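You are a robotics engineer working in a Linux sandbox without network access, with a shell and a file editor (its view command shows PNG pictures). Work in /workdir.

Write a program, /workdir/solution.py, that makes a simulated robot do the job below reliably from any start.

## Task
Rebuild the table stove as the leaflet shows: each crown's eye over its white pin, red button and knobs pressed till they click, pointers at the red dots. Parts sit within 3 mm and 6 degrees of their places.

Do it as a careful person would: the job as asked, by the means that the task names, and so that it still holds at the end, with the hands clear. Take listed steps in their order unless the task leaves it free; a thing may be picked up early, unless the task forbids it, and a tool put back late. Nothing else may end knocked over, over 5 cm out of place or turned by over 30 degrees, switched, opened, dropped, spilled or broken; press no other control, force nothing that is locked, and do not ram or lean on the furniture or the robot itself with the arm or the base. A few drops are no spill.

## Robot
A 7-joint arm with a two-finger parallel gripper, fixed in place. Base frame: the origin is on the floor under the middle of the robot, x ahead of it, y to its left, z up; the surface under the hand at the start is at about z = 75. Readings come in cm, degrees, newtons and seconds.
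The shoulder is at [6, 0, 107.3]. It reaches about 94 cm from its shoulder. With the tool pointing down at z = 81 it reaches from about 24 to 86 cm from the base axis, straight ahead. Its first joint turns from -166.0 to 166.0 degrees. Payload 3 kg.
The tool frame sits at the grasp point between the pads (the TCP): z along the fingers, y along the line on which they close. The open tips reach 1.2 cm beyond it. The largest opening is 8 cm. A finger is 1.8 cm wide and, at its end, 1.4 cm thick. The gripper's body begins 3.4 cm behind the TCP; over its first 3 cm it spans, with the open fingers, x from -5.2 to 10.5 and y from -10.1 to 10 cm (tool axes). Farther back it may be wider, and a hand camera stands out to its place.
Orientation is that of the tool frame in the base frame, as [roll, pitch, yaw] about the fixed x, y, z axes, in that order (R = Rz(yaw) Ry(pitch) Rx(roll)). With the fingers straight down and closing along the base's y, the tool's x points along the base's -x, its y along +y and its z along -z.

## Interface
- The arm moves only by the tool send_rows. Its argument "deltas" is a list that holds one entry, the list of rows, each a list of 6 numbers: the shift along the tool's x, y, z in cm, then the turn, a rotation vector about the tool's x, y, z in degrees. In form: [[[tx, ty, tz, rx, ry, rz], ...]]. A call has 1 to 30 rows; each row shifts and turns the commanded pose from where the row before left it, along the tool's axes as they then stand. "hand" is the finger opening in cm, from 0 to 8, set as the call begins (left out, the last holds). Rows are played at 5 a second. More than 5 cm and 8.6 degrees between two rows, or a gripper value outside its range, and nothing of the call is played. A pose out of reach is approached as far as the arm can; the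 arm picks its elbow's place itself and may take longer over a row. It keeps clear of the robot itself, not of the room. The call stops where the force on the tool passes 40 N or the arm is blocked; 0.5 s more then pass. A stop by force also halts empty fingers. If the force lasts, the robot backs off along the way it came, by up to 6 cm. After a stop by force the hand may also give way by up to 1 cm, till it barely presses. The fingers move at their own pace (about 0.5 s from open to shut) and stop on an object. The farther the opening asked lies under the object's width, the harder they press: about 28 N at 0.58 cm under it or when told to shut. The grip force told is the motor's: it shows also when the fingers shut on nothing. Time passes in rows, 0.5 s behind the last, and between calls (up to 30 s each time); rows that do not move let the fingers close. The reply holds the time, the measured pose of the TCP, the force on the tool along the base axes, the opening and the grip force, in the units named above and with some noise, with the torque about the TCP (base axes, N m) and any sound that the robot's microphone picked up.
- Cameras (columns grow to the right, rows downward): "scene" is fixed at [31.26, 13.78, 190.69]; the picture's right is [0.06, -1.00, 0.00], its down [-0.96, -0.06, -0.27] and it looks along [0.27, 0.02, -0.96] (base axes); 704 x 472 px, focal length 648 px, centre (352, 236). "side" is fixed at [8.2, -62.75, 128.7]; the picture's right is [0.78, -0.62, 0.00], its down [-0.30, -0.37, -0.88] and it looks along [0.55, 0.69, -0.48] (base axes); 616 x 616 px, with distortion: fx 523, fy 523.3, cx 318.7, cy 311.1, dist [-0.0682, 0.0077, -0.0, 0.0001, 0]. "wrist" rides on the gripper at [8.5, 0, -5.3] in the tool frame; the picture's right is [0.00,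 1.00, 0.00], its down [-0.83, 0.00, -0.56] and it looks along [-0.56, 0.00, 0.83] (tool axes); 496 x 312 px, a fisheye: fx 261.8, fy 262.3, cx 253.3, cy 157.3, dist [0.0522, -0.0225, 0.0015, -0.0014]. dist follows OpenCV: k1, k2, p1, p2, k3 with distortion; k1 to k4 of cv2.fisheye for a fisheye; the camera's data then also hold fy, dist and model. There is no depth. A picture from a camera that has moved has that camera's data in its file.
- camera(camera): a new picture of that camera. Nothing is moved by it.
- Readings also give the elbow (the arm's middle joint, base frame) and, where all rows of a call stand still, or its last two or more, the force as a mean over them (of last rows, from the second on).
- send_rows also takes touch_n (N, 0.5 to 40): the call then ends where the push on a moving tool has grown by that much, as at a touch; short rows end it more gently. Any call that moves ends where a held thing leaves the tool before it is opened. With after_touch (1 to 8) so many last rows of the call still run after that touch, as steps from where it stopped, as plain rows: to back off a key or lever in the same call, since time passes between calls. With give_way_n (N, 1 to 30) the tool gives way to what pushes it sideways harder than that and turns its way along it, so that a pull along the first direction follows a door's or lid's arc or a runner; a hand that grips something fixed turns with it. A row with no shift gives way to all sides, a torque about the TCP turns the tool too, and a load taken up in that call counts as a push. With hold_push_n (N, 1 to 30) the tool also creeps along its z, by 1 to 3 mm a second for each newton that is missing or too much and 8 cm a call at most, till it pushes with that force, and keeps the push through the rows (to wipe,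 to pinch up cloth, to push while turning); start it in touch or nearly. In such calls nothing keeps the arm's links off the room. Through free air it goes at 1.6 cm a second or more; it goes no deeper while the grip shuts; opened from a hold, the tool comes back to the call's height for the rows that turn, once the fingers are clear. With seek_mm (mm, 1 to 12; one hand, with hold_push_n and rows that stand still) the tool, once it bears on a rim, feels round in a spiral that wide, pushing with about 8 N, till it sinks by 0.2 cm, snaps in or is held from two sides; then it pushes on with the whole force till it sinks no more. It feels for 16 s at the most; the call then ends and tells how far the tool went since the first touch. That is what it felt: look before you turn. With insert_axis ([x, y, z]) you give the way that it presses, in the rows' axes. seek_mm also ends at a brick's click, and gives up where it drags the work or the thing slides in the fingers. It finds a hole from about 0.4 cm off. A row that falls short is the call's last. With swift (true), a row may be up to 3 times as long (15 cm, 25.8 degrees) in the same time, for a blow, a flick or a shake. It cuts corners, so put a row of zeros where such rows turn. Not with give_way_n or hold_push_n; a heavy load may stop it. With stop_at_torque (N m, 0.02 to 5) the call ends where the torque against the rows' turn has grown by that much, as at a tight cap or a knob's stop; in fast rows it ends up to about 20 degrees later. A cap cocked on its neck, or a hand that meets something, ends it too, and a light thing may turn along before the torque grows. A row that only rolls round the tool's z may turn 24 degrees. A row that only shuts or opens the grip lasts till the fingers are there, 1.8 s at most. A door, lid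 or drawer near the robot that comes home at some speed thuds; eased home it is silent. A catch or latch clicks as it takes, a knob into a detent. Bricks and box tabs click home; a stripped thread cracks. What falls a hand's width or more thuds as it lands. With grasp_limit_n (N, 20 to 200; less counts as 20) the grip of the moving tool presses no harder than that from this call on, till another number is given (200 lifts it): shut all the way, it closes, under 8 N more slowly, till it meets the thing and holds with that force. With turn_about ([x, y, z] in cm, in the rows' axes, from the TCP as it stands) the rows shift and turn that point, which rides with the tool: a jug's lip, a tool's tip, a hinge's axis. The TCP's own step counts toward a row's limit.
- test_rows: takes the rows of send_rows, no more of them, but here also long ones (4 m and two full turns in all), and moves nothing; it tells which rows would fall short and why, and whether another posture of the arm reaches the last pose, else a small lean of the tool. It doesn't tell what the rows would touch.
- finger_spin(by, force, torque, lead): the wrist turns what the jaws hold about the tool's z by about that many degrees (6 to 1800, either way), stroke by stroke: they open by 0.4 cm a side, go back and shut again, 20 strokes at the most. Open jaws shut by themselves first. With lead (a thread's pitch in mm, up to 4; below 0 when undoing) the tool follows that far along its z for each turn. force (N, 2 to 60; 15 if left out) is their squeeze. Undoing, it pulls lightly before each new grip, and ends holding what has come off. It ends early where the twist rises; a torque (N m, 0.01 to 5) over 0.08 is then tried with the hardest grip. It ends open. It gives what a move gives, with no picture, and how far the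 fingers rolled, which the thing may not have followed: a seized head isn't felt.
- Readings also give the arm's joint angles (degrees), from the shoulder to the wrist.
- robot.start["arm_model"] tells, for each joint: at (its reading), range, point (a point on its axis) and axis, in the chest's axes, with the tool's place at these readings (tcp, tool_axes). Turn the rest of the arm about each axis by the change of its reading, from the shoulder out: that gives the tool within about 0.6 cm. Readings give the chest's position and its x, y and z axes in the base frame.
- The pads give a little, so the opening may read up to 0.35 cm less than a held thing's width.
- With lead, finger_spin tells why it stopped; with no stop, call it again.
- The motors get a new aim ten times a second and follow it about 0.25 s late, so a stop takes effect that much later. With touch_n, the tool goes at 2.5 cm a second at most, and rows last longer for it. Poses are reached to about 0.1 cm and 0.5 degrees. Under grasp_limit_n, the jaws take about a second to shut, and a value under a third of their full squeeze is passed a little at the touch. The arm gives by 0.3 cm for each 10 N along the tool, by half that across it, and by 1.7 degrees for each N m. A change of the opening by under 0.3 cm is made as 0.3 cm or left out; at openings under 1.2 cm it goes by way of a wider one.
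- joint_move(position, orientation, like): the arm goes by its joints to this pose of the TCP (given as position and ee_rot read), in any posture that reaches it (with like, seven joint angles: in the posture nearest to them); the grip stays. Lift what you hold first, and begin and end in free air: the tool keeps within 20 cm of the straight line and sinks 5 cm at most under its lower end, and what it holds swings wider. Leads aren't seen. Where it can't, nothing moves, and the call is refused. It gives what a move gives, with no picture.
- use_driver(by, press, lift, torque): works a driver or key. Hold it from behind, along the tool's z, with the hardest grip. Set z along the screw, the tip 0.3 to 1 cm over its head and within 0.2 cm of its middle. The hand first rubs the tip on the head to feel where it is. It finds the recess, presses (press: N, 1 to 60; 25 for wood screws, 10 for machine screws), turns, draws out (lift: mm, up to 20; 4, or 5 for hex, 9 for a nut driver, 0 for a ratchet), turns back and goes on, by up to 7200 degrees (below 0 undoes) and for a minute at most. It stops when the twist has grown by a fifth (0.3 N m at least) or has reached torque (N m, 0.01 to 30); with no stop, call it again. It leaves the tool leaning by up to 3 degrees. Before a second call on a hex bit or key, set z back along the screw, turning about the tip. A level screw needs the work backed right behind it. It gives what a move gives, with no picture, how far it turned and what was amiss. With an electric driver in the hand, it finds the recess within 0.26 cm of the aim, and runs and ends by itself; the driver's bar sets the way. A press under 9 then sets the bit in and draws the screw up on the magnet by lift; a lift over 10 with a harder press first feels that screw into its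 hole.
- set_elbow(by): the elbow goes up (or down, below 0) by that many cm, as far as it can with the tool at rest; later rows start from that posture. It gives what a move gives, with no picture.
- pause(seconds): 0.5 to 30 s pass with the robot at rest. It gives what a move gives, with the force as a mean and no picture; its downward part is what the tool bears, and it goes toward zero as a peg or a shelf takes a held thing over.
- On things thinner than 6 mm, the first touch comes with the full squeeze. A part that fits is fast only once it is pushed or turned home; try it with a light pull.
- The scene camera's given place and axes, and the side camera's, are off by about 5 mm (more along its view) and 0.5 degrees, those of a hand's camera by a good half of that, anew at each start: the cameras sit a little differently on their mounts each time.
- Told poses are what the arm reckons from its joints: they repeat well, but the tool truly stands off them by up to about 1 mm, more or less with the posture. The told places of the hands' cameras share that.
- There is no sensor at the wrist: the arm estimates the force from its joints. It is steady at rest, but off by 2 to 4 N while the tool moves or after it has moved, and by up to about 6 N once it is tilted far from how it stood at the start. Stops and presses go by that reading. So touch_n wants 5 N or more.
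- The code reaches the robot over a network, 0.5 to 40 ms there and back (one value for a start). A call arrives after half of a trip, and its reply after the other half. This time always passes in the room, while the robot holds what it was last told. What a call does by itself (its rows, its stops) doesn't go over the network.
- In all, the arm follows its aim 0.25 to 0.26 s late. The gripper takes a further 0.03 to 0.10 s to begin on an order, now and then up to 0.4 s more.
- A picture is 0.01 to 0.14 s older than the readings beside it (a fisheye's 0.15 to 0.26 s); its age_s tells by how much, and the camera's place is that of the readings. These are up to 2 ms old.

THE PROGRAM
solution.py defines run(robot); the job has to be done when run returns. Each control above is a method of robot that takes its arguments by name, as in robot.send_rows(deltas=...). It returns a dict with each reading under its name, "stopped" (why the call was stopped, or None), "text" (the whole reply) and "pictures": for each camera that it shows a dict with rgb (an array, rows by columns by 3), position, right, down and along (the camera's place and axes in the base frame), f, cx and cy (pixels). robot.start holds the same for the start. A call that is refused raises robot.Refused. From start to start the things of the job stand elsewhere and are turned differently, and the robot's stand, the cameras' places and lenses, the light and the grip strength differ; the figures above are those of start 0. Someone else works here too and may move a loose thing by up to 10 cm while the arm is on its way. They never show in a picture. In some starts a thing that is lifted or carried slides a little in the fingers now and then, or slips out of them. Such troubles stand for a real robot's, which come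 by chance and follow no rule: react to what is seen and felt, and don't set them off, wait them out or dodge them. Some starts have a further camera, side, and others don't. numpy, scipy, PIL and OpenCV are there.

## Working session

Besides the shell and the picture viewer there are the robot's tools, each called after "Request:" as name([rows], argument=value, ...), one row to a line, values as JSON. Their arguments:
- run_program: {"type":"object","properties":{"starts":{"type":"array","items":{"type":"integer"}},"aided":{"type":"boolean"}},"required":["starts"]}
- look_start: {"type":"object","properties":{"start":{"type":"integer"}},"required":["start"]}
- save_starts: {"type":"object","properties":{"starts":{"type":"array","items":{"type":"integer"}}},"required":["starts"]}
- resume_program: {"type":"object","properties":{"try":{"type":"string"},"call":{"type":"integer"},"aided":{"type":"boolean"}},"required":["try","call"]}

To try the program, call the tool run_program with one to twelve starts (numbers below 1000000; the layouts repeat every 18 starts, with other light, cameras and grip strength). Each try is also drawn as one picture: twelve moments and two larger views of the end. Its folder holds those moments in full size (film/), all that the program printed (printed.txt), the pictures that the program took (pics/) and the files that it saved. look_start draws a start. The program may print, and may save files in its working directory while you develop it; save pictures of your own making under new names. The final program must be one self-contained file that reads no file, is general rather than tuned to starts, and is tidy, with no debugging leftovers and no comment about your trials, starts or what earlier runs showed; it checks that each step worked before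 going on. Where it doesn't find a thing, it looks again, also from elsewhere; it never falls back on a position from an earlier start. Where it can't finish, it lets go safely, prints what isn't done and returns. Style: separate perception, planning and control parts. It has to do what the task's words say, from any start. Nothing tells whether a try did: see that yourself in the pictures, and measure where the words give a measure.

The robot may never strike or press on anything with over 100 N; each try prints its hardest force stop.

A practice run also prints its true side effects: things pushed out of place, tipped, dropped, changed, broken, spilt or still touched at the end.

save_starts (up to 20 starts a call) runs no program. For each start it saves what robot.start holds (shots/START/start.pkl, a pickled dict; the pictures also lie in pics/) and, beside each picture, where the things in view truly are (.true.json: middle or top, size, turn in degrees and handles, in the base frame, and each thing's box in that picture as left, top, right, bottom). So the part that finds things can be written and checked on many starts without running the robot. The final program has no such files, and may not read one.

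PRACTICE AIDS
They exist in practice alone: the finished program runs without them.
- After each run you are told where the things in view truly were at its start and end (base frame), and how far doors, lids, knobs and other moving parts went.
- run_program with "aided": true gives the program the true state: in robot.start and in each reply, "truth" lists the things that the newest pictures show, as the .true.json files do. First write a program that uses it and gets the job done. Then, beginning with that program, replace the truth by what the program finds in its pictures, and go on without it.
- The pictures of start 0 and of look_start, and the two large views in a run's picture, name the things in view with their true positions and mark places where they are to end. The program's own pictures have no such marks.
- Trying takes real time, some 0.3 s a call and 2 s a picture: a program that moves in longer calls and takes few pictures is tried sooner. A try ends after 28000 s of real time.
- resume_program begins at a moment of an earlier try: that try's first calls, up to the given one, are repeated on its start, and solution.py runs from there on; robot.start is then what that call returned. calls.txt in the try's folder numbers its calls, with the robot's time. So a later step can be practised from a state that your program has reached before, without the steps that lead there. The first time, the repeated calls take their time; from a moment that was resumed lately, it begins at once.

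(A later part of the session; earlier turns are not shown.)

```bash
cd /workdir && cat src/d_perception.py
```

```text
# ============================================================================
# Perception: what is known of the workplace, and finding its things
# ============================================================================

COARSE = (6, 5, 4, 3, 2, 1.5)
BOUNDS = np.array([(-58, -43), (58, 32)])  # the corners of the table's usable top, in the board's frame
FAINT, CREDIBLE, CONVINCING = 0.23, 0.42, 0.56


class Part:
    """A part of the stove: its seat in the stove's frame and where it was last seen."""

    def __init__(self, name, kind, seat):
        self.name, self.kind, self.seat = name, kind, seat
        self.pose, self.seated = None, False

    @property
    def middle(self):
        return carry(self.pose, self.kind.middle)

    def overlaps(self, kind, point):
        """Whether this part is where the middle of a part of that kind is seen."""
        return (self.pose is not None and self.kind.wide == kind.wide and (self.kind is kind or not self.seated)
                and np.linalg.norm((self.middle - point)[:2]) < min(kind.radius, 4) + 0.5)


class Workplace:
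    def __init__(self):
        self.stove = self.board = self.leaflet = None
        self.parts = [Part(*step) for step in LEAFLET_STEPS]

    def move_stove(self, T):
        for part in self.parts:
            if part.seated:
                part.pose = T @ inverse(self.stove) @ part.pose
        self.stove = T

    def note(self, part, T):
        """Put a part down as seen at T, where no other loose part can be."""
        for other in self.parts:
            if not other.seated and other.overlaps(part.kind, carry(T, part.kind.middle)):
                other.pose = None
        part.pose = T

    def ground(self, points):
        """Height of the surface under each point: the table, the board or the stove's top."""
        on_board, on_stove = (carry(inverse(T), points) for T in (self.board, self.stove))
        level = TABLE_LEVEL + BOARD_HEIGHT * (np.abs(on_board[..., :2]) < BOARD_HALF).all(-1)
        top = points[..., 2] - on_stove[..., 2] / self.stove[2, 2]
        return np.where((np.abs(on_stove[..., :2]) < STOVE_HALF).all(-1), top, level)

    def on_stove(self, point):
        return self.ground(point) > TABLE_LEVEL + 2 * BOARD_HEIGHT

    def flat_on_ground(self, T):
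        """The pose nearest to T that stands flat on the surface under it."""
        slope = self.stove if self.on_stove(T[:3, 3]) else np.eye(4)
        return pose((*T[:2, 3], self.ground(T[:3, 3])), slope[:3, :3]) @ turn("z", yaw_of(inverse(slope) @ T))

    def onto_ground(self, view, pixel, height):
        """Where the line of sight through a pixel first comes to `height` over the ground."""
        levels = np.arange(TABLE_LEVEL + 9, TABLE_LEVEL - 0.2, -0.1) + height
        ray = view.at_level(pixel, levels[:, None])
        return ray[np.argmax(levels <= self.ground(ray) + height)]

    def part_bodies(self, *without):
        """The (model, pose) of each part whose place is known."""
        return [(p.kind.model, p.pose) for p in self.parts if p not in without and p.pose is not None]

    def seated_bodies(self, without=None):
        return [(p.kind.model, p.pose) for p in self.parts if p is not without and p.seated]

    def seated_solids(self):
        """The solids of the seated parts, in the stove's frame."""
        return [solid.moved(p.seat) for p in self.parts if p.seated for solid in p.kind.model.solids]

    def fixed_bodies(self, without=None):
        return [(STOVE_BODY, self.stove), (FITTINGS, self.stove), *self.seated_bodies(without)]

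    def bodies(self, *without):
        return [(STOVE_BODY, self.stove), (FITTINGS, self.stove), *self.part_bodies(*without)]

    def neighbours(self, part):
        """The loose parts close to a part, the nearest first."""
        apart = {p: gap(p.pose, part.pose)[0] - p.kind.radius - part.kind.radius
                 for p in self.parts if p is not part and p.pose is not None and not p.seated}
        return sorted((p for p in apart if apart[p] < 9), key=apart.get)

    def in_the_way(self, part):
        """The parts that have to come off the stove before this one goes on, the topmost first."""
        later = self.parts[self.parts.index(part) + 1:]
        return [p for p in later[::-1] if (np.allclose(p.seat[:2, 3], part.seat[:2, 3]) if p.seated else
                                           p.pose is not None and self.on_stove(p.middle))]

    def spots(self, spacing):
        """A grid of points over the table."""
        xs, ys = (low + (high - low) * spread(high - low, spacing) for low, high in BOUNDS.T)
        return carry(self.board, [(x, y, 0) for x in xs for y in ys])

    def on_table(self, point, margin=0.0):
        place = carry(inverse(self.board), point)[:2]
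        return bool((place > BOUNDS[0] - margin).all() and (place < BOUNDS[1] + margin).all())

    def take_stock(self, view):
        """Find the loose parts in a picture of the whole table; the clearest sighting of a thing names it."""
        loose = [p for p in self.parts if not p.seated]
        kinds = list(dict.fromkeys(p.kind for p in loose))
        for part in loose:
            part.pose = None
        seen = [(found, kind) for kind in kinds for found in sightings(kind, view, self)]
        for found, kind in sorted(seen, key=lambda entry: -entry[0].score):
            free = [p for p in loose if p.kind is kind and p.pose is None]
            point = carry(found.pose, kind.middle)
            if free and found.score > FAINT and not any(p.overlaps(kind, point) for p in self.parts):
                free[0].pose = found.pose
        for a, b in itertools.combinations(loose, 2):
            if a.kind is b.kind and a.pose is not None and b.pose is not None:
                if (a.middle - b.middle) @ (self.stove @ (a.seat - b.seat))[:3, 3] < 0:
                    a.pose, b.pose = b.pose, a.pose

    def candidates(self, part, view):
        """Points in a picture that are worth a close look when a part is missing, the best first."""
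        kind, others = part.kind, [p for p in self.parts if p.seated or p.kind is not part.kind]
        rated = [(f.score, carry(f.pose, kind.middle)) for f in sightings(kind, view, self, 8) if f.score > FAINT]
        known = [(FITTINGS, self.stove), *((p.kind.model, p.pose) for p in others if p.pose is not None)]
        rated += [(CONVINCING, point) for point in patches(kind, view, self, known)]
        points = [point for _, point in sorted(rated, key=lambda entry: -entry[0])
                  if not any(p.overlaps(kind, point) and p.kind is kind for p in others)]
        return distinct(points, 2.0)


def distinct(points, apart):
    kept = []
    for point in points:
        if all(np.linalg.norm(point - other) > apart for other in kept):
            kept.append(point)
    return kept


# ---- the stove, the board and the leaflet ---------------------------------------

def find_stove(view, seated=()):
    """Search a whole picture for the stove with the solids of its seated parts."""
    middle = view.at_level(view.centre, TABLE_LEVEL + BOARD_HEIGHT + STOVE_HEIGHT)
    guesses = [pose(middle) @ turn("z", yaw) for yaw in range(0, 360, 6)]
    span = 0.4 * np.linalg.norm(middle - view.eye)
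    sketch, fittings = (Model([*model.solids, *seated]) for model in (STOVE_SKETCH, FITTINGS))
    rough = best_fits(sketch, guesses, [view], span, leeway(3, 3, 2, 2, 2, 10), 4, reaches=COARSE)[0]
    return fit(fittings, rough.pose, [view], leeway(1, 1, 1, 2, 2, 3))


def find_board(view, stove):
    """The board near the stove; its y axis points away from the robot."""
    view = view.behind([(STOVE_BODY, stove)])
    guesses = [shift(*stove[:2, 3], TABLE_LEVEL + BOARD_HEIGHT) @ turn("z", yaw) for yaw in range(0, 180, 3)]
    found = best_fits(BOARD, guesses, [view], 28, leeway(3, 3, 0.01, 0.002, 0.002, 10), 4, reaches=COARSE)[0]
    facing_away = found.pose[:2, 1] @ found.pose[:2, 3] > 0
    return found if facing_away else found._replace(pose=found.pose @ turn("z", 180))


def leaflet_stand(board):
    """The place right behind the board."""
    return board @ shift(0, BOARD_HALF[1] + 1.5, -BOARD_HEIGHT)


def find_leaflet(view, board):
    guesses = [leaflet_stand(board) @ turn("z", yaw) for yaw in range(-30, 31, 5)]
    return best_fits(LEAFLET, guesses, [view], 12, leeway(3, 3, 0.01, 0.2, 0.002, 10), 3, reaches=COARSE)[0]


def calibrate(views, stove):
    """Fit the stove and the wrist camera's true place on its mount to views from all round."""
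    correction = np.eye(4)
    slack = np.r_[leeway(2, 2, 2, 3, 3, 3), leeway(0.2, 0.2, 0.2, 0.3, 0.3, 0.3)]
    for reach in (7, 6, 5, 4, 3, 2.5, 2, 2, 1.5):
        normal, pull = np.diag(slack ** -2.0), np.r_[np.zeros(6), -untwist(correction) / slack[6:] ** 2]
        for view in views:
            view.place(view.told @ correction)
            outline = Outline(FITTINGS, stove, view).search(stove, reach)
            misses = outline.misses(stove)
            slopes = np.c_[outline.slopes(stove, np.eye(4)), -outline.slopes(stove, inverse(stove) @ view.frame)]
            weighted = slopes.T * outline.weights(misses, reach)
            normal, pull = normal + weighted @ slopes, pull + weighted @ misses
        step = np.linalg.solve(normal, pull)
        stove, correction = stove @ twist(step[:6]), correction @ twist(step[6:])
    for view in views:
        view.place(view.told @ correction)
    return stove, correction


# ---- colour -----------------------------------------------------------------------

def hue_share(hue, points, views):
    hits = [hit for view in views for hit in hue(*view.pick(view.rgb, points[view.sees(points)]).T)]
    return np.mean(hits) if hits else 0.0


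def colouring(kind, T, views):
    """From 0 to 1: how well a part at this pose shows its colour."""
    return min(1.0, 2 * hue_share(kind.hue, carry(T, kind.cloud[::1 + len(kind.cloud) // 250]), views))


def isolation(kind, T, view):
    """From 0 to 1: a bright part stands out from its surroundings, unlike a patch of cloth."""
    if kind.hue is is_neutral:
        return 1.0
    halo = carry(T, kind.middle) + tube(kind.radius + 1.2, kind.radius + 2.5, 0, 0.1).skin(1.2)
    return (1 - hue_share(kind.hue, halo, [view])) ** 3


def silhouette(bodies, view):
    """The pixels that the bodies cover."""
    mask = np.zeros(view.rgb.shape[:2], np.uint8)
    for model, T in bodies:
        pixels = view.project(carry(T, cloud_of(model, 0.35)))
        columns, rows = np.round(pixels[view.contains(pixels, 0)]).astype(int).T
        mask[rows, columns] = 1
    return cv2.dilate(mask, view.brush(0.8)) > 0


def in_the_open(point, view, workplace):
    return workplace.on_table(point) and view.behind([(LEAFLET, workplace.leaflet)]).sees(point[None])[0]


def patches(kind, view, workplace, known):
    """Points where a picture shows a patch of a small part's colour and size that no known body explains."""
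    if kind.wide:
        return []
    mask = kind.hue(*view.rgb.transpose(2, 0, 1)) & ~silhouette(known, view)
    if kind.hue is is_neutral:
        grey = view.rgb.mean(2).astype(np.uint8)
        mask &= grey < 0.72 * cv2.medianBlur(grey, min(len(view.brush(12)), 255))
    mask = cv2.morphologyEx(mask.astype(np.uint8), cv2.MORPH_OPEN, view.brush(0.9))
    _, _, stats, centres = cv2.connectedComponentsWithStats(mask)
    points = []
    for area, centre in zip(stats[1:, cv2.CC_STAT_AREA], centres[1:]):
        point = workplace.onto_ground(view, centre, kind.middle[2])
        if (0.25 < area * view.pixel_size(point) ** 2 / (np.pi * kind.radius ** 2) < 2.5
                and in_the_open(point, view, workplace) and isolation(kind, pose(point), view) > 0.4):
            points.append(point)
    return points


# ---- the parts ----------------------------------------------------------------------

def leaned(degrees, count):
    """Rotations that lean a thing by the given angle in `count` directions."""
    return [turn("z", a) @ turn("x", degrees) @ turn("z", -a) for a in np.arange(count) * 360 / count]


def levelled(T):
    """A round part's pose, turned about its own axis so that its y axis is level."""
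    return T @ turn("z", math.degrees(math.atan2(T[2, 1], T[2, 0])))


def standing_guesses(kind, point, ground):
    """Upright poses at a point; wide parts may hang over an edge."""
    around = point + kind.radius * 0.8 * np.array([T[:3, 0] for T in QUARTERS])
    level = np.median(np.r_[ground(around), ground(point)])
    leans = [np.eye(4), *leaned(6, 6), *leaned(12, 8)] if kind.wide else [np.eye(4)]
    return [shift(*point[:2], level + kind.middle[2]) @ lean @ pose(-kind.middle) for lean in leans]


def tumbled_guesses(kind, point, ground):
    """Poses at a point that lean, lie or stand on their head; wide parts only lean."""
    guesses = []
    for degrees in range(0, 41, 8) if kind.wide else range(0, 181, 18):
        for lean in leaned(degrees, max(1, round(kind.radius ** 0.5 * 15 * math.sin(math.radians(degrees))))):
            T = lean @ pose(-kind.middle)
            guesses.append(shift(*point[:2], ground(point) - carry(T, kind.cloud)[:, 2].min()) @ T)
    return guesses


def marks_seen(kind, T, views):
    """From 0 to 1: how surely the marks that show a part's turn are where T puts them."""
    return rate(kind.marks, T, [view.behind([(kind.core, T)]) for view in views], 0.5) if kind.marks else 1.0


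def fit_turn(kind, T, views, slack, about, least=0.35):
    """Fit a part near T, trying every turn about its own axis; `about` stays where it is in space."""
    fits = [fit(kind.model, T, views, slack, about, least=least)]
    if not kind.marks:
        return fits[0]
    base, masked = fits[0].pose, [view.behind([(kind.core, fits[0].pose)]) for view in views]
    turns = [turn("z", yaw) for yaw in np.arange(0, kind.period, math.degrees(0.3 / kind.radius))]
    turns.sort(key=lambda R: -sum(match(kind.marks, base @ R, view, 0.25)[0].score for view in masked))
    fits += [fit(kind.model, base @ R, views, slack, inverse(R) @ about, least=least) for R in turns[:3]]
    return max(fits, key=lambda f: f.score + marks_seen(kind, f.pose, views) + 0.12 * (f is fits[0]))


def identify(kind, guesses, views, span, slack, keep=3, stride=1):
    """Fit a part near the guesses: first its round core, then its turn about its own axis."""
    if kind is KNOB:
        guesses = [T @ turn("z", yaw) for T in guesses for yaw in range(0, 180, 15 if len(guesses) < 9 else 30)]
    about = pose(kind.middle)
    fits = best_fits(kind.model if kind is KNOB else kind.core, guesses, views, span, slack, stride, keep, about=about)
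    if kind.marks:
        fits = [fit_turn(kind, f.pose, views, slack, about) for f in fits[:1 + keep // 4]]
    return by_score(f._replace(score=f.score * colouring(kind, f.pose, views)) for f in fits)[0]


def likely_points(kind, view, workplace, count):
    """Where a picture is most like a kind of part, by its outline and its colour."""
    tile, peaks = 0.2 * view.focal[0], []
    for centre in itertools.product(*(size * spread(size, 0.9 * tile) for size in view.rgb.shape[1::-1])):
        spot = workplace.onto_ground(view, centre, 0.0)
        span = 0.55 * tile * view.pixel_size(spot)
        if workplace.on_table(spot, span):
            peaks += match(kind.core, pose(spot), view, span, peaks=8)
    rated = []
    for T, score in by_score(peaks):
        point = workplace.onto_ground(view, view.project(carry(T, kind.middle)), kind.middle[2])
        if len(rated) < 40 and in_the_open(point, view, workplace):
            rated.append((score * (0.1 + colouring(kind, T, [view])) * isolation(kind, T, view), point))
    rated += [(0.6, point) for point in patches(kind, view, workplace, [(FITTINGS, workplace.stove)])]
    return distinct([point for _, point in sorted(rated, key=lambda entry: -entry[0])], 1 + kind.radius / 2)[:count]


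def sightings(kind, view, workplace, count=7):
    """Fits of a kind of part at its likeliest places in one picture, the best first."""
    slack = leeway(1, 1, 0.2, 3, 3, 8) if kind.wide else leeway(1, 1, 0.02, 0.5, 0.5, 8)
    fits = [identify(kind, standing_guesses(kind, point, workplace.ground),
                     [view.behind(workplace.fixed_bodies())], 0.8, slack)
            for point in likely_points(kind, view, workplace, count)]
    return by_score(Fit(T, score * isolation(kind, T, view) * (0.7 if workplace.on_stove(T[:3, 3]) else 1.0))
                    for T, score in fits)


def find_near(part, point, views, workplace):
    """Fit a loose part to close views of a point: flat on the ground if they allow it, else as it lies."""
    kind, ground, slack = part.kind, workplace.ground, leeway(1, 1, 0.5, 4, 4, 8)

    def unless_sunk(found):
        sunk = ground(carry(found.pose, kind.middle)) - carry(found.pose, kind.cloud)[:, 2].min()
        return found._replace(score=0.7 * found.score) if sunk > 0.4 and not kind.wide else found

    guesses = standing_guesses(kind, point, ground) + ([] if part.pose is None else [part.pose])
    found = identify(kind, guesses, views, 2.0, slack)
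    flat = fit(kind.model, workplace.flat_on_ground(found.pose), views, leeway(0.5, 0.5, 0.05, 0.2, 0.2, 4))
    lies_flat = flat.score * colouring(kind, flat.pose, views) > 0.92 * found.score
    found = unless_sunk(found._replace(pose=flat.pose) if lies_flat else found)
    if found.score < CONVINCING or kind is BUTTON or not (lies_flat or kind.wide):
        tumbled = unless_sunk(identify(kind, tumbled_guesses(kind, point, ground), views, 3.5, slack, 8, 2))
        if tumbled.score > max(found.score + 0.05, CREDIBLE):
            found = tumbled
    return found if kind.marks else found._replace(pose=levelled(found.pose))


def find_in_hand(kind, tool, hold, view):
    """Fit a held part; `hold` is the tool's expected pose in the part's frame."""
    slack = leeway(0.25, 0.05, 0.15, 2.5, 6, 2.5) if kind.wide else leeway(0.2, 0.03, 0.12, 0.7, 4, 1.5)

    def slid(slides):
        return [fit(kind.model, tool @ slide @ inverse(hold), [view], slack, hold, least=0.2) for slide in slides]

    fits = slid([np.eye(4), shift(z=0.4), shift(0.4), shift(-0.4), turn("y", 10), turn("y", -10)])
    if kind.wide:
        fits += slid(turn(axis, angle) for axis in "xz" for angle in (-12, -6, 6, 12))
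    if by_score(fits)[0].score < CONVINCING:
        fits += slid(shift(x, 0, z) @ turn("y", angle)
                     for x in (-0.6, 0, 0.6) for z in (0, 0.6) for angle in (-24, -12, 0, 12, 24))
    best = max(fits, key=lambda f: f.score + 0.04 * (f is fits[0]))
    return best if kind.wide else fit_turn(kind, best.pose, [view], slack, inverse(best.pose) @ tool, 0.2)
```

```bash
cd /workdir && cat src/e_planning.py
```

```text
# ============================================================================
# Planning: postures, clearances, viewpoints, grasps and paths
# ============================================================================

DOWN = pose(rotation=np.diag([-1.0, 1.0, -1.0]))
UPPER_ARM, FOREARM, FOREARM_KINK = 32.66, 39.28, 12.1
WRIST_BACK, WRIST_ASIDE, WRIST_RADIUS = 20.7, 8.8, 6.5
ROLL_LIMITS = (-209, 119)
TRAVEL_MARGIN = 1.5
ROW_SHIFT, ROW_TURN = 4.0, 8.0
CARRY_SHIFT, DESCENT_SHIFT = 2.5, 1.2  # shorter rows with a part in the hand, and on the way down


def penalty(value, limit, easy):
    """Nothing on the easy side, rising to 1 at the limit, and endless beyond it."""
    share = (value - easy) / (limit - easy)
    return math.inf if share > 1 else max(share, 0.0) ** 2


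def lean_and_heading(tool):
    """Split the tool's orientation into a lean from the vertical and the heading of its camera."""
    axis = np.cross(-UP, tool[:3, 2])
    lean = unit(axis) * math.radians(angle_between(-UP, tool[:3, 2]))
    return lean, yaw_of(twist(np.r_[0, 0, 0, -lean]) @ tool @ DOWN)


class Posture:
    """The arm with its elbow up and the tool at a given pose."""

    def __init__(self, shoulder, tool):
        axis = tool[:3, 2]
        flange = tool[:3, 3] - WRIST_BACK * axis
        outward = unit((flange - shoulder) * [1, 1, 0])
        aside = outward
        for _ in range(4):
            self.wrist = flange - WRIST_ASIDE * aside
            line = self.wrist - shoulder
            self.reach = np.linalg.norm(line)
            cosine = (self.reach ** 2 + FOREARM ** 2 - UPPER_ARM ** 2) / (2 * self.reach * FOREARM)
            pitch = math.asin(line[2] / self.reach) - math.acos(min(cosine, 1.0)) - math.radians(FOREARM_KINK)
            forearm = unit(line * [1, 1, 0]) * math.cos(pitch) + UP * math.sin(pitch)
            aside = unit(forearm - axis * (forearm @ axis))
        self.bend = angle_between(forearm, axis)
        self.swivel = angle_between(aside, outward - axis * (outward @ axis))
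        roll = math.degrees(math.atan2(aside @ tool[:3, 1], -aside @ tool[:3, 0]))
        self.roll = wrap(roll - np.mean(ROLL_LIMITS)) + np.mean(ROLL_LIMITS)
        self.bearing = math.degrees(math.atan2(outward[1], outward[0]))
        self.cost = (penalty(self.reach, 70.7, 68.0) + penalty(self.reach, 28, 36)
                     + penalty(self.bend, 14, 30) + penalty(self.swivel, 60, 25)
                     + penalty(self.roll, ROLL_LIMITS[0] + 10, ROLL_LIMITS[0] + 35)
                     + penalty(self.roll, ROLL_LIMITS[1] - 10, ROLL_LIMITS[1] - 35))


class Room:
    """What the hand has to keep clear of."""

    TABLE = Model([Box((-200, -200, -50), (200, 200, 0))])
    FENCE = Model([Box((-90, -25, -5), (-61, 60, 90)), Box((61, -25, -5), (90, 60, 90)),
                   Box((-90, 36, -5), (90, 60, 90))])

    def __init__(self, workplace, shoulder, *without):
        self.shoulder, self.board, self.stove = shoulder, workplace.board, workplace.stove
        self.bulky = [(self.TABLE, shift(z=TABLE_LEVEL)), (STOVE_BODY, self.stove), (BOARD, self.board),
                      (self.FENCE, self.board), (LEAFLET, workplace.leaflet)]
        things = [carry(T, cloud_of(model, 0.7 if model is STOVE_BODY else 0.35))
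                  for model, T in workplace.bodies(*without)]
        self.things = np.vstack(things)
        self.top = self.things[:, 2].max()
        self.clouds = [*things, carry(workplace.leaflet, cloud_of(LEAFLET, 1.0))]
        self.extents = [(cloud.min(0), cloud.max(0)) for cloud in self.clouds]

    @staticmethod
    def cells(points):
        return tuple(np.clip(np.round(points[:, :2]).astype(int) + 120, 0, 240).T)

    def relief(self):
        """For each square centimetre, the height of the tallest thing near it."""
        heights = np.full((241, 241), TABLE_LEVEL + 3.5, np.float32)
        np.maximum.at(heights, self.cells(self.things), self.things[:, 2])
        return cv2.dilate(heights, np.ones((7, 7)))

    def rise_needed(self, points):
        """How far the points have to go up to pass over what is under them."""
        return (self.relief[self.cells(points)] + TRAVEL_MARGIN - points[:, 2]).max()

    def clearances(self, model, T):
        """Distances, up to 1.5 cm, between a model at pose T and each thing near it."""
        points = carry(T, cloud_of(model, 3.0))
        found = [body.distance(carry(inverse(B), points), 1.5).min() for body, B in self.bulky]
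        low, high, back = points.min(0) - 1.5, points.max(0) + 1.5, inverse(T)
        for cloud, (least, most) in zip(self.clouds, self.extents):
            if (least < high).all() and (most > low).all():
                near = cloud[((cloud > low) & (cloud < high)).all(1)]
                found.append(model.distance(carry(back, near), 1.5).min(initial=1.5))
        return found

    def arm_clearances(self, tool):
        wrist = Posture(self.shoulder, tool).wrist[None]
        return [*self.clearances(PALM, tool),
                *(body.distance(carry(inverse(B), wrist), 9)[0] - WRIST_RADIUS for body, B in self.bulky)]

    def is_free(self, tool, opening, margin):
        return min(self.arm_clearances(tool) + self.clearances(fingers(round(opening, 1)), tool)) > margin

    def cost(self, tool, opening, least=0.1):
        """Grows as the hand gets near things; the fingers may come as near as `least`."""
        cost = sum(penalty(c, 0.25, 1.2) for c in self.arm_clearances(tool))
        if cost < math.inf:
            cost += sum(penalty(c, least, 0.7) for c in self.clearances(fingers(round(opening, 1)), tool)) / 2
        return cost


def backed_off(tool, distance):
    """The tool drawn back as steeply as it can without moving across its fingers."""
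    across = tool[:3, 1]
    return pose(unit(UP - across * across[2]) * distance) @ tool


def viewpoints(room, mount, point, distance, tilts, heading):
    """Tool poses from which the wrist camera looks at a point from different sides, one for each tilt."""
    stove_back = inverse(room.stove)
    around = carry(stove_back, point + 2.0 * np.array([q[:3, 0] for q in QUARTERS]))
    aim = inverse(pose(carry(mount, (0, -1.0, distance))))
    chosen = []
    for wanted in tilts:
        options = []
        for azimuth, tilt in itertools.product(range(0, 360, 15), {wanted, wanted + 12, wanted + 24, wanted - 12}):
            tool = pose(point) @ turn("z", azimuth) @ turn("y", -tilt) @ DOWN @ aim
            apart = min([abs(wrap(azimuth - other)) for other, _ in chosen], default=180)
            cost = (Posture(room.shoulder, tool).cost + abs(tilt - wanted) / 20
                    + 3 * penalty(apart, 0, 90) + abs(wrap(azimuth - heading)) / 400)
            if cost < math.inf:
                cost += 4 * STOVE_BODY.hides(around, carry(stove_back @ tool, mount[:3, 3])).mean()
                options.append((cost, azimuth, tool))
        for _, azimuth, tool in sorted(options, key=lambda option: option[0]):
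            if room.is_free(tool, 8.0, 1.4):
                chosen.append((azimuth, tool))
                heading = azimuth
                break
    return [tool for _, tool in chosen]


class Grasp(NamedTuple):
    """The tool's pose in a part's frame, as the fingers close and once the part hangs in them."""
    take: np.ndarray
    hold: np.ndarray
    width: float
    opening: float
    cost: float


class Plan(NamedTuple):
    """A grasp, and the one of a part's twin poses that it is meant for."""
    grasp: Grasp
    source: np.ndarray


def pinch(frame, tip, tilt, width, gap_each_side, cost=0.0):
    """Pads that close along the frame's y on its z axis, the middle of their tips at height `tip`."""
    tool = frame @ shift(z=tip) @ turn("y", tilt) @ DOWN @ shift(z=-1.2)
    return Grasp(tool, tool, width, width + 2 * gap_each_side, cost + (tilt / 30) ** 2)


def ring_grasps():
    """Pinches on the sloping wall; once lifted, the wall lies flat against the pads."""
    for flip, (lean, tip, cost) in itertools.product((0, 180), ((15, 0.8, 0.0), (7, 0.72, 0.3), (0, 0.7, 0.6))):
        take = shift(0, -5.55, tip) @ turn("x", lean) @ turn("z", flip) @ DOWN @ shift(z=-1.2)
        hold = shift(0, -5.89, 1.86) @ turn("x", 29) @ turn("z", flip) @ DOWN
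        yield Grasp(take, hold, 0.15, 2.2, cost)


def support_grasps():
    """Pinches on the corner of a post and its arm, best with the camera over the support."""
    for flip, tilt in itertools.product((0, 180), range(-36, 37, 6)):
        corner = QUARTERS[0] @ shift(6.55 + 0.015 * tilt * (1 if flip else -1)) @ turn("z", flip)
        yield pinch(corner, 2.75 + abs(tilt) / 80, tilt, 0.68, 0.7, 1.0 if flip else 0.0)


def crown_grasps(kind):
    """Pinches across the crown, clear of its eye and best with the eye in the camera's sight."""
    eye = Model(kind.model.solids[1:]).skin(0.3)
    for angle, tilt in itertools.product(range(0, 360, 5), range(-36, 37, 4)):
        grasp = pinch(turn("z", angle), 1.15, tilt, 2 * kind.radius, 0.4, 0.3 * (0 < angle < 180))
        clearance = fingers(grasp.width).distance(carry(inverse(grasp.take), eye), 1.0).min()
        if clearance > 0.15:
            yield grasp._replace(cost=grasp.cost + penalty(clearance, 0.15, 0.7))


def lid_grasps(kind):
    return (pinch(np.eye(4), 0.78, tilt, 2 * kind.radius, 0.5) for tilt in range(-28, 29, 4))


def knob_grasps():
    """Pinches on the bar: across it or, failing that, along it."""
    for angle, tilt in itertools.product(range(0, 360, 90), range(-30, 31, 6)):
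        across = angle % 180 == 90
        yield pinch(turn("z", angle), 1.55, tilt, 1.2 if across else 3.4, 0.6, 0.0 if across else 2.0)


def button_grasps():
    """Pinches across the button; the slanted ones also take it when it lies on its side."""
    return (pinch(np.eye(4), 0.5 + abs(tilt) / 120, tilt, 1.8, 0.6) for tilt in range(-48, 49, 6))


def rim_grasps(kind):
    """Pinches across a small part from any side, for one that has tumbled; the nearer its top the better."""
    core = kind.core.skin(0.35)
    heights = core[np.hypot(*core[:, :2].T) > kind.radius - 0.03, 2]
    waist = shift(z=(heights.min() + heights.max()) / 2)
    angles = range(0, 360, 10) if kind.marks else [0]
    for angle, tilt in itertools.product(angles, range(-180, 180, 6)):
        for aside, depth in ((0, 0.6), (0, 0.3), (0.45, 0.35), (-0.45, 0.35), (0.65, 0.2), (-0.65, 0.2)):
            tool = waist @ turn("z", angle) @ turn("y", tilt) @ DOWN @ shift(aside, 0, depth - 1.2)
            yield Grasp(tool, tool, 2 * kind.radius, 2 * kind.radius + 1.0, 4 + abs(tilt) / 6 + 2 * abs(aside) - depth)


def with_sidesteps(grasps):
    """The grasps, and the same with the pads moved sideways to get past something close by."""
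    return [g._replace(take=g.take @ shift(x), hold=g.hold @ shift(x), cost=g.cost + 3 * abs(x))
            for g in grasps for x in (0, -0.35, 0.35)]


GRASPS = {RING: list(ring_grasps()), SUPPORT: list(support_grasps()),
          KNOB: with_sidesteps(knob_grasps()), BUTTON: with_sidesteps(button_grasps()),
          **{kind: list(crown_grasps(kind)) for kind in (LARGE_CROWN, SMALL_CROWN)},
          **{kind: with_sidesteps(lid_grasps(kind)) for kind in (LARGE_LID, SMALL_LID)}}


def twins(kind, T):
    """The poses in which a part looks as it does at T."""
    return [T @ turn("z", angle) for angle in range(0, 360, kind.period or 10)]


def release_opening(grasp):
    return max(grasp.width + 0.9, 1.3)


def easiest(room, poses, grip, opening, bound=math.inf, least=0.1):
    """The cost of the easiest of a part's poses for a hand at `grip`, and that pose."""
    options = sorted(((Posture(room.shoulder, T @ grip).cost, T) for T in poses), key=lambda option: option[0])
    best = None
    for cost, T in options:
        if cost >= bound:
            break
        cost += room.cost(T @ grip, opening, least)
        if cost < bound:
            above = backed_off(T @ grip, 4.0)
            cost += room.cost(above, opening) + Posture(room.shoulder, above).cost
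        if cost < bound:
            bound, best = cost, T
    return (math.inf, None) if best is None else (bound, best)


def plan_release(room, kind, targets, grasp, bound=math.inf):
    """The easiest of the target poses to let a part go in, and its cost."""
    least = -0.45 if kind is RING else 0.05
    return easiest(room, targets, grasp.hold, release_opening(grasp), bound, least)


def plan_grasp(room, part, targets=None, shunned=(), least=0.1):
    """The easiest way to take a part and, if there are target poses, to bring it to one of them."""
    kind, bound, best = part.kind, math.inf, None
    tumbled = targets is None and not kind.wide and lean_of(part.pose) > 25
    sources = np.array(twins(kind, part.pose))
    for grasp in sorted([*GRASPS[kind], *(rim_grasps(kind) if tumbled else ())], key=lambda g: g.cost):
        if grasp.cost >= bound:
            break
        tools = sources @ grasp.take
        handy = (tools[:, 2, 2] < -0.5) & (np.abs(tools[:, 2, 1]) < (0.2 if tumbled else 0.7))
        poses = [T for T, tool in zip(sources[handy], tools[handy])
                 if not any(distance < 2 and angle < 12 for distance, angle in (gap(tool, s) for s in shunned))]
        cost, source = easiest(room, poses, grasp.take, grasp.opening, bound - grasp.cost, least)
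        if source is not None and targets is not None:
            cost += plan_release(room, kind, targets, grasp, bound - grasp.cost - cost)[0]
        if cost < math.inf:
            bound, best = grasp.cost + cost, Plan(grasp, source)
    return best


def free_spots(workplace, room, part):
    """Level, empty places in easy reach where a part can be set down, the nearest first."""
    rim = (part.kind.radius + 2) * np.array([T[:3, 0] for T in QUARTERS])
    spots = []
    for spot in workplace.spots(3.0):
        levels, on_board = workplace.ground(spot + rim), carry(inverse(workplace.board), spot)
        if (np.ptp(levels) < 0.1 and 40 < np.linalg.norm((spot - room.shoulder)[:2]) < 68
                and -30 < on_board[1] < 10 and abs(on_board[0]) < 45):
            space = np.linalg.norm(room.things[::7, :2] - spot[:2], axis=1).min() - part.kind.radius
            if space > 3:
                crowding = 4 * max(0.0, 10 - space)
                spots.append((crowding + np.linalg.norm(spot - part.middle), shift(*spot[:2], levels[0])))
    return [spot for _, spot in sorted(spots, key=lambda entry: entry[0])]


def plan_set_down(room, kind, grasp, spots):
    """The pose over one of the spots in which a held part is let go, as low and upright as can be."""
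    ways = itertools.product(range(0, 121, 10), (0.0, 0.5, 2.0))
    for lean, drop in sorted(ways, key=lambda way: way[0] + 15 * way[1]):
        leans = [twist(np.r_[0, 0, 0, grasp.hold[:3, 1] * math.radians(angle)]) for angle in (lean, -lean)]
        tipped = min(leans, key=lambda T: (T @ grasp.hold)[2, 2]) @ pose(-kind.middle)
        raised = shift(z=drop - carry(tipped, kind.cloud)[:, 2].min()) @ tipped
        for spot in spots:
            _, resting = plan_release(room, kind, [spot @ turn("z", yaw) @ raised for yaw in range(0, 360, 15)], grasp)
            if resting is not None:
                return resting
    return None


def straight(start, goal, step=ROW_SHIFT, step_turn=ROW_TURN):
    """Poses along a straight line, one for each row."""
    distance, angle = gap(start, goal)
    count = max(1, math.ceil(distance / step - 0.05), math.ceil(angle / step_turn - 0.05))
    return [blend(start, goal, (k + 1) / count) for k in range(count)]


def sweep(shoulder, start, roll, goal, step=ROW_SHIFT):
    """Poses from start to goal that turn the hand the way round that its last joint allows."""
    (lean0, heading0), (lean1, heading1) = lean_and_heading(start), lean_and_heading(goal)
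    first, last = Posture(shoulder, start), Posture(shoulder, goal)
    wanted = wrap(last.bearing - first.bearing) - (last.roll - roll)
    swing = wanted + wrap(heading1 - heading0 - wanted)
    angle = abs(swing) + math.degrees(np.linalg.norm(lean1 - lean0))
    count = max(1, math.ceil(gap(start, goal)[0] / step), math.ceil(angle / ROW_TURN))
    return [twist(np.r_[start[:3, 3] + s * (goal[:3, 3] - start[:3, 3]), lean0 + s * (lean1 - lean0)])
            @ turn("z", heading0 + s * swing) @ DOWN for s in np.arange(1, count + 1) / count]


def through(poses, step):
    """Poses along straight lines from each of the given ones to the next."""
    return [T for A, B in zip(poses, poses[1:]) for T in straight(A, B, step)]


def route(room, start, roll, goal, opening, load=None):
    """Legs that rise, cross over what is in the way and come down to the goal; None if there is no way.

    `load` holds the points of a held part in the tool's frame.  The empty hand crosses above
    everything; a part is carried slowly and no higher than it needs to be.
    """
    points = np.vstack([cloud_of(PALM, 3.0), cloud_of(fingers(round(opening, 1)), 3.0), *([] if load is None else [load])])
    step = ROW_SHIFT if load is None else CARRY_SHIFT
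    direct, hub = [start, *sweep(room.shoulder, start, roll, goal, 0.9 * step)], carry(room.board, (0, -10, 0))
    bulge = np.sqrt(np.abs(np.sin(np.linspace(0, np.pi, len(direct)))))
    for extra, detour in itertools.product((0, 8), (0, 0.25, 0.5, 0.9)):
        path = [shift(*(detour * share * (hub - T[:3, 3])[:2])) @ T for T, share in zip(direct, bulge)]
        levels = np.array([T[2, 3] + room.rise_needed(carry(T, points)) for T in path])
        if load is None:
            levels = np.maximum(levels, [room.top + TRAVEL_MARGIN - (points @ T[2, :3]).min() for T in path])
        levels = np.minimum(np.maximum.accumulate(levels), np.maximum.accumulate(levels[::-1])[::-1])
        levels = maximum_filter1d(levels, 3) + extra
        path = [shift(z=max(0.0, level - T[2, 3])) @ T for T, level in zip(path, levels)]
        if all(27 < Posture(room.shoulder, T).reach < 71.2 and room.is_free(T, opening, 0.8) for T in path[1:-1]):
            legs = [straight(start, path[0], step), through(path, step), straight(path[-1], goal, DESCENT_SHIFT)]
            return [leg for leg, begin in zip(legs, (start, path[0], path[-1])) if max(gap(begin, leg[-1])) > 0.3]
    return None


def parking(bearing):
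    """A pose beside the robot, where the arm hides nothing from the scene camera."""
    return turn("z", bearing) @ shift(42, 0, 112) @ DOWN
```

```bash
cd /workdir && cat src/f_control.py; cat build.sh; cat dev/tail.py
```

```text
# ============================================================================
# Control: moving, touching and gripping
# ============================================================================

TOUCH_FORCE, PRESS_FORCE = 6.0, 30.0
GIVE = 0.035  # cm by which the arm yields for each newton along the tool


class Setback(Exception):
    """A step did not go as planned."""


class Arm:
    def __init__(self, robot):
        self.robot, self.state = robot, robot.start
        chest = pose(robot.start["chest position"], np.array(robot.start["chest axes"]).T)
        self.shoulder = carry(chest, robot.start["arm_model"]["point"][1])
        self.opening = robot.start["grip_width"]

    @property
    def pose(self):
        return pose(self.state["position"], Rotation.from_euler("xyz", self.state["ee_rot"], degrees=True).as_matrix())

    @property
    def roll(self):
        return self.state["joint angles"][6]

    @property
    def heading(self):
        return lean_and_heading(self.pose)[1]

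    @property
    def width(self):
        return self.state["grip_width"]

    @property
    def empty(self):
        """Whether the fingers have met."""
        return self.width < 0.05

    def heard(self, *words):
        return any(word in str(self.state.get("heard", "")) for word in words)

    def play(self, poses, **options):
        """Go through the poses, a row for each; False if the robot stopped on the way."""
        self.opening = options.get("hand", self.opening)
        steps = [untwist(inverse(A) @ B) for A, B in zip([self.pose, *poses], poses)]
        rows = [[*map(float, step[:3]), *map(math.degrees, step[3:])] for step in steps]
        for first in range(0, len(rows), 30):
            self.state = self.robot.send_rows(deltas=[rows[first:first + 30]], **options)
            if self.state["stopped"]:
                return False
        return True

    def follow(self, poses, **options):
        """Go through poses in free air."""
        if not self.play(poses, **options):
            raise Setback(f"the arm was stopped ({self.state['stopped']})")
        distance, angle = gap(self.pose, poses[-1])
        if distance > 1.0 or angle > 4:
            raise Setback("the arm fell short of its goal")

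    def settle(self, goal, step=2.0):
        """Go to a pose in free air as exactly as the arm can."""
        self.follow(straight(self.pose, goal, step))
        distance, angle = gap(self.pose, goal)
        if distance > 0.06 or angle > 0.3:
            self.follow([goal])

    def rest(self):
        """Stand still; returns the mean force on the tool."""
        self.play([self.pose] * 3)
        return np.array(self.state.get("mean force", self.state["force"]))

    def grip(self, opening):
        if opening != self.opening:
            self.play([self.pose] * 4, hand=float(opening))

    def feel(self, way, step, force=TOUCH_FORCE):
        """Move by the vector `way` until something is touched; True if it was."""
        start = self.pose
        return not self.play(straight(start, pose(way) @ start, step), touch_n=force)

    def press_until_click(self, direction, idle):
        """Push harder step by step; True at the click."""
        for _ in range(10):
            self.play([pose(direction * 0.08 * k) @ self.pose for k in (1, 2)])
            if self.heard("snap", "click"):
                return True
            if self.state["stopped"] or (idle - self.state["force"]) @ direction > PRESS_FORCE:
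                break
        return False

    def ease(self, direction, idle):
        """Take the push along a direction off the tool."""
        push = (idle - self.state["force"]) @ direction
        if push > 4:
            self.play([pose(-direction * GIVE * (push - 3)) @ self.pose])


class Cameras:
    def __init__(self, robot, arm):
        self.robot, self.arm = robot, arm
        self.mount = inverse(arm.pose) @ View(robot.start["pictures"]["wrist"]).told
        self.corrections = {}

    def view(self, name):
        return View(self.robot.camera(camera=name)["pictures"][name], self.corrections.get(name))

    def wrist(self):
        """A wrist picture taken at rest, with the fingers masked out."""
        self.arm.rest()
        return self.view("wrist").behind([(finger_shadow(self.arm.width), self.arm.pose)])
#!/bin/bash
cd /workdir
python - "$@" <<'P'
import glob,sys
parts=[open(f).read().strip('\n') for f in sorted(glob.glob('src/*.py'))]
if len(sys.argv)>1: parts.append(open('dev/tail.py').read())
open('solution.py','w').write('\n\n\n'.join(parts)+'\n')
P
python -c "
import time;t=time.time()
import solution;print('import',round(time.time()-t,1))"
# ---- development only ----
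import pickle, time, sys, traceback
def _P(T): return None if T is None else f"({T[0,3]:.2f} {T[1,3]:.2f} {T[2,3]:.2f} yaw {yaw_of(T):.1f} lean {lean_of(T):.1f})"
def _U(T): u=untwist(T); return f"[{u[0]:.2f} {u[1]:.2f} {u[2]:.2f} | {np.degrees(u[3]):.1f} {np.degrees(u[4]):.1f} {np.degrees(u[5]):.1f}]"
class _Rec:
    def __init__(s,r): s.r=r; s.start=r.start; s.Refused=r.Refused; s.log=[('start',None,r.start)]; s.last=r.start
    def __getattr__(s,n):
        def call(**k):
            out=getattr(s.r,n)(**k); s.log.append((n,k,out))
            if n!='camera':
                s.last=out
                if out.get('stopped') or out.get('heard') or 'short' in out.get('text',''): _say('   !',str(out.get('stopped'))[:60],out.get('heard'),out['position'],out['force'],out['grip_width'], 'SHORT' if 'short' in out['text'] else '')
            return out
        return call
_R=[None]; _LOG=[]
def _say(*a):
    line=f"#{len(_R[0].log)-1} t{_R[0].last['clock']:.0f} "+' '.join(map(str,a)); _LOG.append(line)
    if _VERBOSE: _print(line)
_VERBOSE=False; _print=print
def print(*a): _say('>>>',*a); _VERBOSE or _print(_LOG[-1])
def _wrap(owner,name,fmt):
    f=getattr(owner,name) if owner else globals()[name]
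    def g(*a,**k):
        r=f(*a,**k)
        try: _say(name,fmt(r,*a))
        except Exception as e: _say(name,'fmt',repr(e))
        return r
    if owner: setattr(owner,name,g)
    else: globals()[name]=g
def _desc(T):
    p=Posture(np.array([6,0,107.3]),T); l,h=lean_and_heading(T); return f"head {h:.0f} lean {np.degrees(np.linalg.norm(l)):.0f} reach {p.reach:.1f} bend {p.bend:.0f} roll {p.roll:.0f}"
_wrap(None,'calibrate',lambda r,v,s:f"{len(v)} views stove {_P(r[0])} corr {_U(r[1])} rates {[round(float(rate(FITTINGS,r[0],[x])),2) for x in v]}")
_wrap(Workplace,'take_stock',lambda r,w,*a:'; '.join(f"{p.name} {_P(p.pose)}" for p in w.parts if not p.seated))
_wrap(Job,'examine',lambda r,j,p,pt:f"{p.name} at {np.round(pt,1)} -> {r} {_P(p.pose)}")
_wrap(None,'find_in_hand',lambda r,k,tool,hold,v:f"score {r.score:.2f} change {_U(inverse(hold)@inverse(r.pose)@tool)} width {_R[0].last['grip_width']}")
_wrap(None,'plan_grasp',lambda r,room,p,*a:f"{p.name} "+(f"cost {r.grasp.cost:.1f} {_U(r.grasp.take@DOWN)} {_desc(r.source@r.grasp.take)}" if r else 'NONE'))
_wrap(None,'plan_set_down',lambda r,room,k,g,s:f"{_P(r)} {_desc(r@g.hold)}")
_wrap(Workplace,'candidates',lambda r,w,p,v:f"{p.name} {[np.round(x,1).tolist() for x in r]}")
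_wrap(Job,'insert',lambda r,j,p,n:f"{p.name} {r} left {_U(inverse(j.over_seat(p,0))@j.arm.pose)} {_desc(j.arm.pose)} j7 {j.arm.roll}")
_wrap(Job,'sits_well',lambda r,j,p,v,l:f"{p.name} {r} {len(v)}v {_U(inverse(j.place.stove@p.seat)@p.pose)} sight {share_in_sight(p.kind.model,p.pose,[x.behind(j.place.bodies(p)) for x in v]):.2f}")
_wrap(Job,'advance',lambda r,j,p:f"==== {p.name} {p.seated}")
_wrap(Job,'inspect',lambda r,j:f"==== {[p.name for p in j.place.parts if not p.seated]}")
_wrap(None,'find_stove',lambda r,*a:f"{r.score:.2f} {_P(r.pose)}")
_fit0=fit; _id0=identify; _ft0=fit_turn
def fit(*a,**k):
    r=_fit0(*a,**k); c=sys._getframe(1).f_code.co_name
    if c in('find_near','track_stove','track_board','survey'): _say('  fit in',c,f"score {r.score:.2f} change {_U(inverse(a[1]@(a[4] if len(a)>4 else np.eye(4)))@r.pose@(a[4] if len(a)>4 else np.eye(4)))}")
    return r
def fit_turn(*a,**k):
    r=_ft0(*a,**k); c=sys._getframe(1).f_code.co_name
    if c in('approach','sits_well','find_in_hand') and (a[0].marks or c!='find_in_hand'): _say('  turn in',c,f"score {r.score:.2f} marks {marks_seen(a[0],r.pose,a[2]):.2f} change {_U(inverse(a[1])@r.pose)}")
    return r
def identify(*a,**k):
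    r=_id0(*a,**k)
    if sys._getframe(1).f_code.co_name=='find_near': _say('  identify',f"{len(a[2])} views score {r.score:.2f} marks {marks_seen(a[0],r.pose,a[2]):.2f} {_P(r.pose)}")
    return r
_run=run
def run(robot):
    _R[0]=_Rec(robot); t0=time.process_time()
    try: _run(_R[0])
    except Exception: _print(traceback.format_exc())
    finally:
        _say('cpu',round(time.process_time()-t0))
        open('log.txt','w').write('\n'.join(_LOG)+'\n')
        for n,k,o in _R[0].log:
            for p in o.get('pictures',{}).values(): p['rgb']=cv2.imencode('.png',np.asarray(p['rgb'],np.uint8))[1]
        pickle.dump(_R[0].log,open('rec.pkl','wb'))
```

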